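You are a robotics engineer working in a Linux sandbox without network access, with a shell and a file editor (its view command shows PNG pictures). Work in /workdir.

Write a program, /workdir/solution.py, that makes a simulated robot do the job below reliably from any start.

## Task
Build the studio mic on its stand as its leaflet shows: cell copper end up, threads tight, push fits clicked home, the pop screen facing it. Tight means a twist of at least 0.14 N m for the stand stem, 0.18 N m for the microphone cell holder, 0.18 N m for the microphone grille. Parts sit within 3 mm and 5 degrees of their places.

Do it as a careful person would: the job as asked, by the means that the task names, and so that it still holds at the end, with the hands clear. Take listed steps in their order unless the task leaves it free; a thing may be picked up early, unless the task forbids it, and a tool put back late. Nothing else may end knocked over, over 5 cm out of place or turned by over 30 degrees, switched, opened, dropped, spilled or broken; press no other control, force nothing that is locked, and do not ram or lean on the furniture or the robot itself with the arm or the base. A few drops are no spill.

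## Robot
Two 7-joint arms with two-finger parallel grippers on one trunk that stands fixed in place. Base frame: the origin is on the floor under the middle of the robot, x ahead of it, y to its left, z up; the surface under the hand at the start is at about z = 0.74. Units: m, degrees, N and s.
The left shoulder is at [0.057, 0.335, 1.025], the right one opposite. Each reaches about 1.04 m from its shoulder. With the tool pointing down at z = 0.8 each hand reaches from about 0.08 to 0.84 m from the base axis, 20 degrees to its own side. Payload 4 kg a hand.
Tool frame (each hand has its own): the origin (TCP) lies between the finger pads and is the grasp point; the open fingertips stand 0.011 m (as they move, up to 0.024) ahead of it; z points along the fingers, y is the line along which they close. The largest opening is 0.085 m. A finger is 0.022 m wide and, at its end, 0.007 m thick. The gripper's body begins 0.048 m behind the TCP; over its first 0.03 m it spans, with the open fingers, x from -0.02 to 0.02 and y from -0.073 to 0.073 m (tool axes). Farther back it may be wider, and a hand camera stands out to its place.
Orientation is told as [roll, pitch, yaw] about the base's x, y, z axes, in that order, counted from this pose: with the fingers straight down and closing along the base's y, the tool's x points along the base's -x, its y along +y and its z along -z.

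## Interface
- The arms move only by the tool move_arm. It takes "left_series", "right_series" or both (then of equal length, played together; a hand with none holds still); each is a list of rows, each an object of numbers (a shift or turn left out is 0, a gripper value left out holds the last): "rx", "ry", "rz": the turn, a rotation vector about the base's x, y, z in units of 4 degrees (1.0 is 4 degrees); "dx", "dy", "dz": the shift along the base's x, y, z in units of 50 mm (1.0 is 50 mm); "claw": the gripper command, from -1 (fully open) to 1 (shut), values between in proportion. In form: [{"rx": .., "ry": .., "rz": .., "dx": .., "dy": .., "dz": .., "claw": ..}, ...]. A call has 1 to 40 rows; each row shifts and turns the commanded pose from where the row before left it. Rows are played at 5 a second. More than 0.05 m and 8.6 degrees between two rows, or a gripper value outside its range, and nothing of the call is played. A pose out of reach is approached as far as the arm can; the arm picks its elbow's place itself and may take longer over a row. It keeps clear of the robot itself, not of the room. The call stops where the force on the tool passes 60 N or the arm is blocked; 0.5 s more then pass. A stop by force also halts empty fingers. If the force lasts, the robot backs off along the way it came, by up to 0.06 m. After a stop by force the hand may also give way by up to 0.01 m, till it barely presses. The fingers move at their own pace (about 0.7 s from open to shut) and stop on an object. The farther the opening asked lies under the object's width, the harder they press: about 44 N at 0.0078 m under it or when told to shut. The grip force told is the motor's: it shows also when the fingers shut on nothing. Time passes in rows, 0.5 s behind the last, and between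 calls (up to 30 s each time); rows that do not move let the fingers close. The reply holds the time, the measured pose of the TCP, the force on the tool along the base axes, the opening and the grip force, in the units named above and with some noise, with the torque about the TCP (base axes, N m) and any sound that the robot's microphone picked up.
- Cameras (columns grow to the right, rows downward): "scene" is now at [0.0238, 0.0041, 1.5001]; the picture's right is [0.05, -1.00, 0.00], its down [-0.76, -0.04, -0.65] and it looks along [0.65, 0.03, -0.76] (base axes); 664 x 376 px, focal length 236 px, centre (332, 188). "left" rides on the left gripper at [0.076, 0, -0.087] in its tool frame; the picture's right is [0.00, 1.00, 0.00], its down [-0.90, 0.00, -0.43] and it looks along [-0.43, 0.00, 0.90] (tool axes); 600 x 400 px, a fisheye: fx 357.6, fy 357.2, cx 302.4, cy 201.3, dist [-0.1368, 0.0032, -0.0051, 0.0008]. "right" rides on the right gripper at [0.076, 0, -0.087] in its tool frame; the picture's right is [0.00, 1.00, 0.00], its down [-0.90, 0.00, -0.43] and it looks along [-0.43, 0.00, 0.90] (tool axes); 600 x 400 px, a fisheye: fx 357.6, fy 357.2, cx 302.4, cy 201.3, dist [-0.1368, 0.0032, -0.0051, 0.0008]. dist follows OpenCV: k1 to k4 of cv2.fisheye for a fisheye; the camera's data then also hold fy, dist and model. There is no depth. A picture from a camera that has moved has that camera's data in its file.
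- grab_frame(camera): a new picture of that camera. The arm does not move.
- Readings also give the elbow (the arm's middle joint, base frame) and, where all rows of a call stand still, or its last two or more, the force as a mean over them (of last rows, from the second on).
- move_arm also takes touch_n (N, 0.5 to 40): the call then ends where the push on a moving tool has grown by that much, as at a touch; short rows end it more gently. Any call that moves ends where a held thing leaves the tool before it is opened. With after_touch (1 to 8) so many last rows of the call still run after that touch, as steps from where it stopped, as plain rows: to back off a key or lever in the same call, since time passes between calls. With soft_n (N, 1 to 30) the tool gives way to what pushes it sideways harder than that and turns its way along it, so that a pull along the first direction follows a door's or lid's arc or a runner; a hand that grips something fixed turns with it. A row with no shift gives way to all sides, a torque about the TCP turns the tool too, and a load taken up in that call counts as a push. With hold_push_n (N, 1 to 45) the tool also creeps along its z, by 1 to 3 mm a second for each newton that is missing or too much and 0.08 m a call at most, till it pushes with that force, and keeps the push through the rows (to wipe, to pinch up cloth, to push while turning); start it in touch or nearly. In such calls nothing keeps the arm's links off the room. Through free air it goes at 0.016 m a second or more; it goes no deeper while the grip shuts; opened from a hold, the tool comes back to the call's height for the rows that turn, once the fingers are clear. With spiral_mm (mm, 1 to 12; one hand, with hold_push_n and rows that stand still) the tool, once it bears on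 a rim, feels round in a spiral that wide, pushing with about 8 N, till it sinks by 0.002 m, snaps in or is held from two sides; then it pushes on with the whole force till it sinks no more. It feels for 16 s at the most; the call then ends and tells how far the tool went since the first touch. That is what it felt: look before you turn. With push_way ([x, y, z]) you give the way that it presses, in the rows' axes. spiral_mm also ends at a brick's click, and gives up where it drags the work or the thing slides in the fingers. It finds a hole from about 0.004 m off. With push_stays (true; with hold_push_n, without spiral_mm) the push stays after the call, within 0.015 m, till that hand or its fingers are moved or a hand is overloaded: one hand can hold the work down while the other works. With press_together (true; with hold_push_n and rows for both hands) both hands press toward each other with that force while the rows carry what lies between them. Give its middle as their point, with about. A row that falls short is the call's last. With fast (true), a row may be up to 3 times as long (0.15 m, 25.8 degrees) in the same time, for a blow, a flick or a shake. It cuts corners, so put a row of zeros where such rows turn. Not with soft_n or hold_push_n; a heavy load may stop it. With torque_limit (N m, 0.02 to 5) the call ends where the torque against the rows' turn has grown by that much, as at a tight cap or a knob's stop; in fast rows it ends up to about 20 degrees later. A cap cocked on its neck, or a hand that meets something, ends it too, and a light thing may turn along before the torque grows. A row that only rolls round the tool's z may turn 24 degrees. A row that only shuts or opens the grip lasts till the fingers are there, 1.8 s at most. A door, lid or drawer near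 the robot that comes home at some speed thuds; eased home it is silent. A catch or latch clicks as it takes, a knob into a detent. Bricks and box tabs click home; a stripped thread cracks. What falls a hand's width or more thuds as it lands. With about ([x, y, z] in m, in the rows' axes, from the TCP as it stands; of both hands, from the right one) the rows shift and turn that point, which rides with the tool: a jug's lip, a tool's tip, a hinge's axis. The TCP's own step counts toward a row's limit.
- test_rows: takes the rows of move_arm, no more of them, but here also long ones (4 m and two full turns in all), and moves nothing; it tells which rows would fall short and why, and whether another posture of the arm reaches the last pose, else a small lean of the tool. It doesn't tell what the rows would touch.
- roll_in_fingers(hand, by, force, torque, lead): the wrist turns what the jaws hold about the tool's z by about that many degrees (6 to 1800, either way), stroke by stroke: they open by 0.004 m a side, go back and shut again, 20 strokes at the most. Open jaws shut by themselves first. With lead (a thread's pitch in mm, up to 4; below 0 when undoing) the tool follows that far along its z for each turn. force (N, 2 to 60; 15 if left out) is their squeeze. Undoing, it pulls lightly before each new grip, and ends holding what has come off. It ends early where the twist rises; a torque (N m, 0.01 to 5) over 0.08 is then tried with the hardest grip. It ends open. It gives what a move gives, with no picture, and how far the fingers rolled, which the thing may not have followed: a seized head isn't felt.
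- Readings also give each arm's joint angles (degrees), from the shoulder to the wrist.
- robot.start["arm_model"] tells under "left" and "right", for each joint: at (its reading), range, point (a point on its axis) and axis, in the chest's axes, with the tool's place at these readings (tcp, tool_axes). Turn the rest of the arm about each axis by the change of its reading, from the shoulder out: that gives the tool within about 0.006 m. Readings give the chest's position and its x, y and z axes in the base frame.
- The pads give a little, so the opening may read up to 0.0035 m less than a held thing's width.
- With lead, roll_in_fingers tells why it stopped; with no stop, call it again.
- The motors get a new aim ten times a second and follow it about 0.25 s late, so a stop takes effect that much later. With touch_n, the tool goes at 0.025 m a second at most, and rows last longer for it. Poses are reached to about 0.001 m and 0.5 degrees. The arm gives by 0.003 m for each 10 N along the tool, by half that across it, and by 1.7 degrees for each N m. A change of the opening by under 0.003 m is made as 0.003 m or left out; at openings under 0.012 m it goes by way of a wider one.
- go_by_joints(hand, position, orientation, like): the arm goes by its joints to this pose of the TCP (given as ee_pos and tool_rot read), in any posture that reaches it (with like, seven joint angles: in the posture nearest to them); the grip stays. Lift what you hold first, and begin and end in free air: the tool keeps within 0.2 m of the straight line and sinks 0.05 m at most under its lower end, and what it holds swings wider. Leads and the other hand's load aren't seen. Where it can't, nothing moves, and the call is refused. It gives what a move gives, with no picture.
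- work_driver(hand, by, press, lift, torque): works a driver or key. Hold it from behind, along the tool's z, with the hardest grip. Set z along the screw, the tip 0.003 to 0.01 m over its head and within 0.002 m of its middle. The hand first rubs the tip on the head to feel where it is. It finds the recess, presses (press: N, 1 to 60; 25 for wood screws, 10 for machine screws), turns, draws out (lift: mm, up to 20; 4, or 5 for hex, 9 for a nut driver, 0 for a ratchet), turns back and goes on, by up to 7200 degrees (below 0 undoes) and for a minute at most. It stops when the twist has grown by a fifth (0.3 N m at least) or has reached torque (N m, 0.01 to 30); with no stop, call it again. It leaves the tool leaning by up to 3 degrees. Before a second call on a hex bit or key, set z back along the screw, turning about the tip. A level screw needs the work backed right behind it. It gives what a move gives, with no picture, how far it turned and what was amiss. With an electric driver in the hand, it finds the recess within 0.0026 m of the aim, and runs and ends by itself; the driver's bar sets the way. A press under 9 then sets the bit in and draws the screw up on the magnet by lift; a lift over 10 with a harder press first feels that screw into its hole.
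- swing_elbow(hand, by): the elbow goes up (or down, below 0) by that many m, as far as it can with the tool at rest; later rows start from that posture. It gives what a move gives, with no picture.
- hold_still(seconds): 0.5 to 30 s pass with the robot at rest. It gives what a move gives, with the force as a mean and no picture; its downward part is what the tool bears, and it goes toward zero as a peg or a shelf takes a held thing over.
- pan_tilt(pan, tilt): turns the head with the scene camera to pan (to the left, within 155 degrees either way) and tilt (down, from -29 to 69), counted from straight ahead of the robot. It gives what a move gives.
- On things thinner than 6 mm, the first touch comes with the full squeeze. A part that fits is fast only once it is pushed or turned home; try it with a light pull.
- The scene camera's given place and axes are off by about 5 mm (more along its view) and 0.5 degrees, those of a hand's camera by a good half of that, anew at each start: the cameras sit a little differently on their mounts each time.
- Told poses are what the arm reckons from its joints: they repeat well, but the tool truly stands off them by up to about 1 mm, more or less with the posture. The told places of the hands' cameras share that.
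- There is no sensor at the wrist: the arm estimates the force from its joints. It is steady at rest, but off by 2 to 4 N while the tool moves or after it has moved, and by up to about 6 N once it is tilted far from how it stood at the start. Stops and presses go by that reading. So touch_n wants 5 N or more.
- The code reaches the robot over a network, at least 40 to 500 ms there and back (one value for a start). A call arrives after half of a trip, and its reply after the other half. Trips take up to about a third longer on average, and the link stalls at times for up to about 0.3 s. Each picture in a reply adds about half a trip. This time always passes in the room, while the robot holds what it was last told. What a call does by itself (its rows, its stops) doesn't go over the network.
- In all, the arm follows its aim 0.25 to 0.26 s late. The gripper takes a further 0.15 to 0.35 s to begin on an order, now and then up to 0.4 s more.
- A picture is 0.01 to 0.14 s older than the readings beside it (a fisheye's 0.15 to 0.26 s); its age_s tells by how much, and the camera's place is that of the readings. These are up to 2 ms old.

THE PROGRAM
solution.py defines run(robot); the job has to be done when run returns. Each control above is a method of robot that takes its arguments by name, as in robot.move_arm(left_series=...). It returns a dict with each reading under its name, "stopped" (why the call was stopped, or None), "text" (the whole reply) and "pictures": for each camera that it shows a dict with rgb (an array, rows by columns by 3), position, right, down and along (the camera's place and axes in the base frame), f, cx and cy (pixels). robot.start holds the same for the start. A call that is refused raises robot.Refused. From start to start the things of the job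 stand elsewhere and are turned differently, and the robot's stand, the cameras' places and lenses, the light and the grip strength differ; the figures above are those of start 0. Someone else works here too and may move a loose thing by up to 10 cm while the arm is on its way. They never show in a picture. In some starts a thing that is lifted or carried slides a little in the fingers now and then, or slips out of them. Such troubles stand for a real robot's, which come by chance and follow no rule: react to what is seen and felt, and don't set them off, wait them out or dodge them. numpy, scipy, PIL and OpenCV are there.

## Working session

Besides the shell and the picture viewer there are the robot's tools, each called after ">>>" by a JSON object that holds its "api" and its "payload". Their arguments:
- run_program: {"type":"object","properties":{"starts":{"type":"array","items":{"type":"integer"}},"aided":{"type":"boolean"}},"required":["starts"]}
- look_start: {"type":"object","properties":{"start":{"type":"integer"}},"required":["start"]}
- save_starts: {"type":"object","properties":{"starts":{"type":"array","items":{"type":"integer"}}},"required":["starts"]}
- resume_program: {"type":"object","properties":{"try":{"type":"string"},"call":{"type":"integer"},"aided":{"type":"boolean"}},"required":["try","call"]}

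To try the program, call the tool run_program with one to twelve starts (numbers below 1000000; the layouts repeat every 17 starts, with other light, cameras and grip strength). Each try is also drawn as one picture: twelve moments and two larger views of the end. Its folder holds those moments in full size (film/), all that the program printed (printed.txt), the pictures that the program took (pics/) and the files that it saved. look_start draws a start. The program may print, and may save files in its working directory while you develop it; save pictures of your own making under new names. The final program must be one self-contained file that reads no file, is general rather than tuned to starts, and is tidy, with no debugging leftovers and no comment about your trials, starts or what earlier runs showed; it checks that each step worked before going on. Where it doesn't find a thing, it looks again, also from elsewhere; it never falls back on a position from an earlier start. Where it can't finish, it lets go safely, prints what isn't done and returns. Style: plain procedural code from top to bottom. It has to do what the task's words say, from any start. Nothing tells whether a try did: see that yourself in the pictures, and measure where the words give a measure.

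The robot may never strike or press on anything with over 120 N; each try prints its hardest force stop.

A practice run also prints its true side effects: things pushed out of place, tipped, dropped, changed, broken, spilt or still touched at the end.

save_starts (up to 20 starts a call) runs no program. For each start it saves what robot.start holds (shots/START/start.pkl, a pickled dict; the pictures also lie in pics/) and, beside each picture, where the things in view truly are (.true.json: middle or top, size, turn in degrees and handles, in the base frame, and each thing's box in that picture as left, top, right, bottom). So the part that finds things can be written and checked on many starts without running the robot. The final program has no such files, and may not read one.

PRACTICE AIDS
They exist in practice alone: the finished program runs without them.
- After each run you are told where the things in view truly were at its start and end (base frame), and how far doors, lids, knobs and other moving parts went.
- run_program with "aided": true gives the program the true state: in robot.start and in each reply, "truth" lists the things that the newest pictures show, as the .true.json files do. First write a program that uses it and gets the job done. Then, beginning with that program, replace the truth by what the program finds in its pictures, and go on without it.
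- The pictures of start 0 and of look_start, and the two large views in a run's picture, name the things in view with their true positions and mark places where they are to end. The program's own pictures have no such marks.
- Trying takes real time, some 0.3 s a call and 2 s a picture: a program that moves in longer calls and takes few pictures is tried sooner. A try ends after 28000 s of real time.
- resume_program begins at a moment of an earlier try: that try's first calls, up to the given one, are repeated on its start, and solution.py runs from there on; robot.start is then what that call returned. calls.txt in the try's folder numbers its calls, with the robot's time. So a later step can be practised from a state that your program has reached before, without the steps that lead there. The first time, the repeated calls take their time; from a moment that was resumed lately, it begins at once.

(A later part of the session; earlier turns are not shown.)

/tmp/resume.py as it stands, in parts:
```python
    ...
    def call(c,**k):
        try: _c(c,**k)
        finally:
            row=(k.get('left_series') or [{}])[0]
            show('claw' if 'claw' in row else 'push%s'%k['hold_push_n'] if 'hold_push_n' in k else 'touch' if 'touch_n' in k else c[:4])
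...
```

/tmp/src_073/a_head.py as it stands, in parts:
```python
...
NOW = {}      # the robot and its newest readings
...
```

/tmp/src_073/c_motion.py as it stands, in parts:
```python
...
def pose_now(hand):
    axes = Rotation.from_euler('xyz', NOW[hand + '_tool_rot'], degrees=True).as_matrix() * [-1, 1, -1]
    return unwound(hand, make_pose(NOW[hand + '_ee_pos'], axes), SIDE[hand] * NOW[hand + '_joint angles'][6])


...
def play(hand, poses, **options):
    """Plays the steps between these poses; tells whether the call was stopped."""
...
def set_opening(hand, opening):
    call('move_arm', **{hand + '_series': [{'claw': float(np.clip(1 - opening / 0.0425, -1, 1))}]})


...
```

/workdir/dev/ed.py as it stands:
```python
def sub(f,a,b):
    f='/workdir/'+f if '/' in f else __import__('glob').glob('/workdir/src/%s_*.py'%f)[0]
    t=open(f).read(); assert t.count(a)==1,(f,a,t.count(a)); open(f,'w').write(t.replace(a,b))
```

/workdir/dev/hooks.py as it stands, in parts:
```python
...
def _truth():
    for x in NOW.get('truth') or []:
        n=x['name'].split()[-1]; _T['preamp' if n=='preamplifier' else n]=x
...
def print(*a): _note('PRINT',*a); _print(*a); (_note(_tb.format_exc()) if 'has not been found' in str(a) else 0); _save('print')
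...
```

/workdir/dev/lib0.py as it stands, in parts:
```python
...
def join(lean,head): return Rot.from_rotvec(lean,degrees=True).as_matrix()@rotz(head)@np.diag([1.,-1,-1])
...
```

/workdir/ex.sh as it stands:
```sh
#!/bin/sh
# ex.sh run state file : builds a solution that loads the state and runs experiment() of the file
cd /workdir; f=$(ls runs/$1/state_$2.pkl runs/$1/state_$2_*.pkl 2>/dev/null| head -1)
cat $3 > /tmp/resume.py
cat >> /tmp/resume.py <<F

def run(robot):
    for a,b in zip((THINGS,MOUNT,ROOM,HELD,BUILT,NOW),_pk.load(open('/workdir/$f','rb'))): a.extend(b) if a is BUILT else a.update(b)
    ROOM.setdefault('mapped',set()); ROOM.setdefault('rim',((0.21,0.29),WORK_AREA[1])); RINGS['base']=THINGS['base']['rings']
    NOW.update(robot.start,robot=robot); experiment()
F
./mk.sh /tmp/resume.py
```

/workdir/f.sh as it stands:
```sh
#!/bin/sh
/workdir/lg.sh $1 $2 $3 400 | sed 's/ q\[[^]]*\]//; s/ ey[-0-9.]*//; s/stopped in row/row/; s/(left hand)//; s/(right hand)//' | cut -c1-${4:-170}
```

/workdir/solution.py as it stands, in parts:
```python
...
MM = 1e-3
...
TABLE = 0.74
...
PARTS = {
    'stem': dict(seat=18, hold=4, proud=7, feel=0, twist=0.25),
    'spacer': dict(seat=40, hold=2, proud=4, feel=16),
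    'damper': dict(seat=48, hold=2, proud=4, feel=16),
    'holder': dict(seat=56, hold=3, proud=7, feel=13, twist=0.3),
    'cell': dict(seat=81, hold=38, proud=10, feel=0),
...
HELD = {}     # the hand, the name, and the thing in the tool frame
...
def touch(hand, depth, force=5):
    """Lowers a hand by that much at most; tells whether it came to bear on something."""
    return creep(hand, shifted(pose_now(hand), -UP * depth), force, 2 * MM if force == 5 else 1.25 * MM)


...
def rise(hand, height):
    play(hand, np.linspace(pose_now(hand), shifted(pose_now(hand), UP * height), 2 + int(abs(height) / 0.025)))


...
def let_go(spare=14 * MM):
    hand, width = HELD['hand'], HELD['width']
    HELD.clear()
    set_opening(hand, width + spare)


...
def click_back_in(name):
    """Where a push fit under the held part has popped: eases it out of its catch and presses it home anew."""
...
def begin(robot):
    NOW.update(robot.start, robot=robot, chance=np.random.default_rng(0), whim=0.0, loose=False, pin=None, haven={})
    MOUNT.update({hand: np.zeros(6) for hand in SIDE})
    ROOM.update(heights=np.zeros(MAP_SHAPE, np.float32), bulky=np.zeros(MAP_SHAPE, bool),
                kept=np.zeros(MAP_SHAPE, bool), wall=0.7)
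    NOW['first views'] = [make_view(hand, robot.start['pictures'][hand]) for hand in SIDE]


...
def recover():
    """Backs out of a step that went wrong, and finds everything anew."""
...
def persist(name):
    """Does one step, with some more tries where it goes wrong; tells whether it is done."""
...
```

>>> {"api": "run_program", "payload": {"starts": [162,163,165,166,167,168]}}

```text
start 162: the program ran to its end; ended at 2043 s after 1027 calls; force stops 0; side effects: none; picture: runs/078_start162/film.png
truly, at the start (base frame, m): microphone stand base middle [0.633, -0.026, 0.755], turned -1.0 degrees; brass spacer middle [0.46, 0.22, 0.744], turned 22.0 degrees; orange rubber damper middle [0.498, -0.276, 0.744], turned -159.0 degrees; copper-topped cell middle [0.491, 0.274, 0.765], turned 49.0 degrees; red trim ring middle [0.399, 0.209, 0.744], turned 169.0 degrees; yellow foam liner middle [0.46, -0.105, 0.754], turned -75.0 degrees; stand stem middle [0.487, 0.151, 0.753], turned 92.0 degrees; microphone cell holder middle [0.513, 0.028, 0.761], turned 121.0 degrees; blue microphone sleeve middle [0.411, 0.004, 0.761], turned -97.0 degrees; microphone preamplifier middle [0.592, 0.194, 0.759], turned -7.0 degrees; microphone capsule middle [0.661, -0.262, 0.751], turned -111.0 degrees; microphone grille middle [0.681, -0.132, 0.763], turned -80.0 degrees; pop screen middle [0.707, 0.227, 0.855], turned -94.0 degrees
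truly, at the end (base frame, m): microphone stand base middle [0.6, 0.014, 0.755], turned -3.0 degrees; brass spacer middle [0.599, 0.014, 0.784], turned -30.0 degrees; orange rubber damper middle [0.599, 0.014, 0.792], turned -138.0 degrees; red trim ring middle [0.599, 0.014, 0.89], turned -148.0 degrees; stand stem middle [0.6, 0.014, 0.782], turned -103.0 degrees; microphone cell holder middle [0.6, 0.014, 0.826], turned 42.0 degrees; blue microphone sleeve middle [0.6, 0.014, 0.847], turned -34.0 degrees; microphone preamplifier middle [0.599, 0.014, 0.893], turned -120.0 degrees; microphone grille middle [0.599, 0.014, 0.918], turned 74.0 degrees; pop screen middle [0.597, -0.032, 0.861], turned 177.0 degrees; brass thumb nut middle [0.595, -0.463, 0.895], turned -90.0 degrees; valve guard middle [0.595, -0.56, 0.881], turned -90.0 degrees; valve middle [0.595, -0.51, 0.828], turned -90.0 degrees; valve middle [0.595, -0.56, 0.828], turned -90.0 degrees; brass thumb nut middle [0.595, -0.657, 0.895], turned -90.0 degrees; valve middle [0.595, -0.61, 0.828], turned -90.0 degrees
sleeve: it slipped out of the fingers
the preamp sinks 4.5 mm into the sleeve
preamp: the fingers did not get hold of the preamp
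ring: it slipped out of the fingers
the microphone is built

start 163: the program ran to its end; ended at 2100 s after 1172 calls; force stops 0; side effects: none; picture: runs/078_start163/film.png
truly, at the start (base frame, m): microphone stand base middle [0.608, 0.027, 0.755], turned -95.0 degrees; brass spacer middle [0.461, 0.144, 0.744], turned -68.0 degrees; orange rubber damper middle [0.666, -0.121, 0.744], turned -103.0 degrees; copper-topped cell middle [0.534, 0.257, 0.765], turned 159.0 degrees; red trim ring middle [0.453, 0.316, 0.744], turned 145.0 degrees; yellow foam liner middle [0.642, -0.209, 0.754], turned -72.0 degrees; stand stem middle [0.49, -0.279, 0.753], turned -93.0 degrees; microphone cell holder middle [0.42, -0.069, 0.761], turned -163.0 degrees; blue microphone sleeve middle [0.769, -0.246, 0.761], turned -147.0 degrees; microphone preamplifier middle [0.618, 0.167, 0.759], turned -42.0 degrees; microphone capsule middle [0.533, -0.086, 0.751], turned 149.0 degrees; microphone grille middle [0.464, -0.161, 0.763], turned -56.0 degrees; pop screen middle [0.73, 0.156, 0.855], turned -95.0 degrees; brass thumb nut middle [0.595, -0.463, 0.895], turned -90.0 degrees
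truly, at the end (base frame, m): microphone stand base middle [0.608, 0.027, 0.755], turned -96.0 degrees; red trim ring middle [0.608, 0.026, 0.89], turned 69.0 degrees; stand stem middle [0.608, 0.027, 0.782], turned -1.0 degrees; microphone cell holder middle [0.608, 0.027, 0.826], turned 28.0 degrees; blue microphone sleeve middle [0.608, 0.027, 0.847], turned -43.0 degrees; microphone grille middle [0.608, 0.027, 0.918], turned -11.0 degrees; pop screen middle [0.562, 0.032, 0.861], turned -97.0 degrees; brass thumb nut middle [0.595, -0.463, 0.895], turned -90.0 degrees; valve guard middle [0.595, -0.56, 0.881], turned -90.0 degrees; valve middle [0.595, -0.51, 0.828], turned -90.0 degrees; valve middle [0.595, -0.56, 0.828], turned -90.0 degrees; brass thumb nut middle [0.595, -0.657, 0.895], turned -90.0 degrees; valve middle [0.595, -0.61, 0.828], turned -90.0 degrees; valve amplifier volume knob middle [0.55, -0.648, 0.767], turned to 0.0 degrees (shut -135.0, open 135.0); valve amplifier middle [0.627, -0.56, 0.82], turned -90.0 degrees
truly, parts that move: valve amplifier volume knob turns from -135 (shut) to 135 (open) degrees: 0 at the start, 0 to 0 on the way, 0 at the end
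damper: the fingers did not get hold of the damper
sleeve: the sleeve is not where it was
sleeve: the sleeve is not where it was
the preamp sinks 6.2 mm into the sleeve
the preamp sinks 4.9 mm into the sleeve
a push fit has popped under the grille
a push fit has popped under the grille
grille: the left hand has no free way
the microphone is built

start 165: the program ran to its end; ended at 2070 s after 884 calls; force stops 0; side effects: none; picture: runs/078_start165/film.png
truly, at the start (base frame, m): microphone stand base middle [0.652, -0.036, 0.755], turned -31.0 degrees; brass spacer middle [0.46, 0.083, 0.744], turned -47.0 degrees; orange rubber damper middle [0.744, -0.25, 0.744], turned -147.0 degrees; copper-topped cell middle [0.559, 0.133, 0.765], turned -160.0 degrees; red trim ring middle [0.463, 0.154, 0.744], turned 141.0 degrees; yellow foam liner middle [0.549, -0.178, 0.754], turned -169.0 degrees; stand stem middle [0.633, -0.176, 0.753], turned 175.0 degrees; microphone cell holder middle [0.627, 0.192, 0.761], turned 74.0 degrees; blue microphone sleeve middle [0.508, -0.256, 0.761], turned 115.0 degrees; microphone preamplifier middle [0.425, 0.005, 0.759], turned -142.0 degrees; microphone capsule middle [0.488, 0.016, 0.751], turned -77.0 degrees; microphone grille middle [0.428, -0.113, 0.763], turned -178.0 degrees; pop screen middle [0.709, 0.192, 0.855], turned -87.0 degrees; brass thumb nut middle [0.595, -0.463, 0.895], turned -90.0 degrees; peg board middle [0.71, 0.167, 0.754], turned -87.0 degrees; valve middle [0.595, -0.51, 0.828], turned -90.0 degrees
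truly, at the end (base frame, m): microphone stand base middle [0.607, -0.014, 0.755], turned -32.0 degrees; brass spacer middle [0.607, -0.013, 0.784], turned -18.0 degrees; orange rubber damper middle [0.608, -0.013, 0.792], turned 162.0 degrees; red trim ring middle [0.607, -0.014, 0.89], turned 155.0 degrees; stand stem middle [0.607, -0.014, 0.782], turned 64.0 degrees; microphone cell holder middle [0.607, -0.014, 0.826], turned -126.0 degrees; blue microphone sleeve middle [0.607, -0.014, 0.847], turned -90.0 degrees; microphone preamplifier middle [0.607, -0.014, 0.893], turned -127.0 degrees; microphone grille middle [0.607, -0.014, 0.918], turned -18.0 degrees; pop screen middle [0.583, -0.053, 0.861], turned 148.0 degrees; brass thumb nut middle [0.595, -0.463, 0.895], turned -90.0 degrees; valve guard middle [0.595, -0.56, 0.881], turned -90.0 degrees; valve middle [0.595, -0.51, 0.828], turned -90.0 degrees; valve middle [0.595, -0.56, 0.828], turned -90.0 degrees; brass thumb nut middle [0.595, -0.657, 0.895], turned -90.0 degrees; valve middle [0.595, -0.61, 0.828], turned -90.0 degrees
the preamp sinks 5.7 mm into the sleeve
the preamp sinks 4.5 mm into the sleeve
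a push fit has popped under the grille
a push fit has popped under the grille
grille: the right hand has no free way
the microphone is built

start 166: the program ran to its end; ended at 1764 s after 842 calls; force stops 0; side effects: none; picture: runs/078_start166/film.png
truly, at the start (base frame, m): microphone stand base middle [0.618, 0.021, 0.755], turned -94.0 degrees; brass spacer middle [0.384, 0.22, 0.744], turned 0.0 degrees; orange rubber damper middle [0.591, -0.244, 0.744], turned 159.0 degrees; copper-topped cell middle [0.546, -0.076, 0.765], turned 127.0 degrees; red trim ring middle [0.76, 0.306, 0.744], turned 31.0 degrees; yellow foam liner middle [0.701, -0.145, 0.754], turned -69.0 degrees; stand stem middle [0.55, -0.135, 0.753], turned -170.0 degrees; microphone cell holder middle [0.462, -0.041, 0.761], turned -40.0 degrees; blue microphone sleeve middle [0.396, -0.181, 0.761], turned -133.0 degrees; microphone preamplifier middle [0.536, 0.214, 0.759], turned 153.0 degrees; microphone capsule middle [0.718, -0.03, 0.751], turned 156.0 degrees; microphone grille middle [0.623, -0.119, 0.763], turned -118.0 degrees; pop screen middle [0.658, 0.204, 0.855], turned -100.0 degrees; peg board middle [0.654, 0.179, 0.754], turned -100.0 degrees; brass thumb nut middle [0.595, -0.463, 0.895], turned -90.0 degrees
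truly, at the end (base frame, m): microphone stand base middle [0.608, 0.013, 0.755], turned -95.0 degrees; brass spacer middle [0.608, 0.012, 0.784], turned -12.0 degrees; orange rubber damper middle [0.608, 0.012, 0.792], turned -151.0 degrees; red trim ring middle [0.608, 0.013, 0.89], turned -150.0 degrees; stand stem middle [0.608, 0.013, 0.782], turned 43.0 degrees; microphone cell holder middle [0.608, 0.013, 0.826], turned 128.0 degrees; blue microphone sleeve middle [0.608, 0.013, 0.847], turned 22.0 degrees; microphone preamplifier middle [0.608, 0.013, 0.893], turned 55.0 degrees; microphone grille middle [0.608, 0.013, 0.918], turned -144.0 degrees; pop screen middle [0.562, 0.017, 0.861], turned 84.0 degrees; brass thumb nut middle [0.595, -0.463, 0.895], turned -90.0 degrees; valve guard middle [0.595, -0.56, 0.881], turned -90.0 degrees; valve middle [0.595, -0.51, 0.828], turned -90.0 degrees; valve middle [0.595, -0.56, 0.828], turned -90.0 degrees; brass thumb nut middle [0.595, -0.657, 0.895], turned -90.0 degrees; valve middle [0.595, -0.61, 0.828], turned -90.0 degrees
the preamp sinks 6.6 mm into the sleeve
the preamp sinks 4.6 mm into the sleeve
the microphone is built

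start 167: the program ran to its end; ended at 1747 s after 863 calls; force stops 0; side effects: none; picture: runs/078_start167/film.png
truly, at the start (base frame, m): microphone stand base middle [0.637, 0.02, 0.755], turned -90.0 degrees; brass spacer middle [0.682, -0.079, 0.744], turned -43.0 degrees; orange rubber damper middle [0.526, -0.092, 0.744], turned -84.0 degrees; copper-topped cell middle [0.753, -0.028, 0.765], turned 56.0 degrees; red trim ring middle [0.733, 0.208, 0.744], turned -174.0 degrees; yellow foam liner middle [0.567, -0.289, 0.754], turned 7.0 degrees; stand stem middle [0.684, -0.159, 0.753], turned 170.0 degrees; microphone cell holder middle [0.337, 0.087, 0.761], turned 1.0 degrees; blue microphone sleeve middle [0.564, -0.183, 0.761], turned 147.0 degrees; microphone preamplifier middle [0.466, 0.104, 0.759], turned -88.0 degrees; microphone capsule middle [0.522, 0.065, 0.751], turned -3.0 degrees; microphone grille middle [0.718, -0.259, 0.763], turned 84.0 degrees; pop screen middle [0.628, 0.213, 0.855], turned -120.0 degrees; brass thumb nut middle [0.595, -0.463, 0.895], turned -90.0 degrees; peg board middle [0.616, 0.191, 0.754], turned -120.0 degrees
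truly, at the end (base frame, m): microphone stand base middle [0.606, 0.021, 0.755], turned -90.0 degrees; red trim ring middle [0.606, 0.021, 0.89], turned 78.0 degrees; microphone cell holder middle [0.606, 0.021, 0.826], turned 169.0 degrees; blue microphone sleeve middle [0.606, 0.021, 0.847], turned 55.0 degrees; microphone preamplifier middle [0.606, 0.021, 0.893], turned -47.0 degrees; microphone grille middle [0.606, 0.021, 0.918], turned 165.0 degrees; pop screen middle [0.56, 0.021, 0.861], turned -90.0 degrees; brass thumb nut middle [0.595, -0.463, 0.895], turned -90.0 degrees; valve guard middle [0.595, -0.56, 0.881], turned -90.0 degrees; valve middle [0.595, -0.51, 0.828], turned -90.0 degrees; valve middle [0.595, -0.56, 0.828], turned -90.0 degrees; brass thumb nut middle [0.595, -0.657, 0.895], turned -90.0 degrees; valve middle [0.595, -0.61, 0.828], turned -90.0 degrees; valve amplifier volume knob middle [0.55, -0.648, 0.767], turned to 0.0 degrees (shut -135.0, open 135.0); valve amplifier middle [0.627, -0.56, 0.82], turned -90.0 degrees
truly, parts that move: valve amplifier volume knob turns from -135 (shut) to 135 (open) degrees: 0 at the start, 0 to 0 on the way, 0 at the end
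the preamp sinks 4.3 mm into the sleeve
preamp: the capsule is no longer where it was
a push fit has popped under the grille
a push fit has popped under the grille
the microphone is built

start 168: the program ran to its end; ended at 1848 s after 846 calls; force stops 0; side effects: none; picture: runs/078_start168/film.png
truly, at the start (base frame, m): microphone stand base middle [0.59, 0.06, 0.755], turned -13.0 degrees; brass spacer middle [0.471, 0.09, 0.744], turned -51.0 degrees; orange rubber damper middle [0.534, -0.174, 0.744], turned -98.0 degrees; copper-topped cell middle [0.607, -0.117, 0.747], turned -71.0 degrees; red trim ring middle [0.656, -0.101, 0.744], turned -128.0 degrees; yellow foam liner middle [0.446, 0.215, 0.754], turned 48.0 degrees; stand stem middle [0.625, -0.22, 0.753], turned 83.0 degrees; microphone cell holder middle [0.419, -0.012, 0.761], turned -109.0 degrees; blue microphone sleeve middle [0.737, 0.02, 0.761], turned -106.0 degrees; microphone preamplifier middle [0.612, 0.183, 0.759], turned 77.0 degrees; microphone capsule middle [0.716, -0.146, 0.751], turned 2.0 degrees; microphone grille middle [0.459, -0.243, 0.763], turned -66.0 degrees; pop screen middle [0.712, 0.248, 0.855], turned -97.0 degrees; brass thumb nut middle [0.595, -0.463, 0.895], turned -90.0 degrees
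truly, at the end (base frame, m): microphone stand base middle [0.581, 0.055, 0.755], turned -14.0 degrees; red trim ring middle [0.581, 0.055, 0.89], turned 108.0 degrees; stand stem middle [0.581, 0.055, 0.782], turned -42.0 degrees; microphone cell holder middle [0.581, 0.055, 0.826], turned 44.0 degrees; blue microphone sleeve middle [0.581, 0.055, 0.847], turned 154.0 degrees; microphone preamplifier middle [0.581, 0.055, 0.894], turned 8.0 degrees; microphone grille middle [0.581, 0.055, 0.918], turned -37.0 degrees; pop screen middle [0.57, 0.01, 0.861], turned 166.0 degrees; brass thumb nut middle [0.595, -0.463, 0.895], turned -90.0 degrees; valve guard middle [0.595, -0.56, 0.881], turned -90.0 degrees; valve middle [0.595, -0.51, 0.828], turned -90.0 degrees; valve middle [0.595, -0.56, 0.828], turned -90.0 degrees; brass thumb nut middle [0.595, -0.657, 0.895], turned -90.0 degrees; valve middle [0.595, -0.61, 0.828], turned -90.0 degrees; valve amplifier volume knob middle [0.55, -0.648, 0.767], turned to 0.0 degrees (shut -135.0, open 135.0); valve amplifier middle [0.627, -0.56, 0.82], turned -90.0 degrees
truly, parts that move: valve amplifier volume knob turns from -135 (shut) to 135 (open) degrees: 0 at the start, 0 to 0 on the way, 0 at the end
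the preamp sinks 4.7 mm into the sleeve
a push fit has popped under the grille
a push fit has popped under the grille
grille: the left hand has no free way
the microphone is built
```

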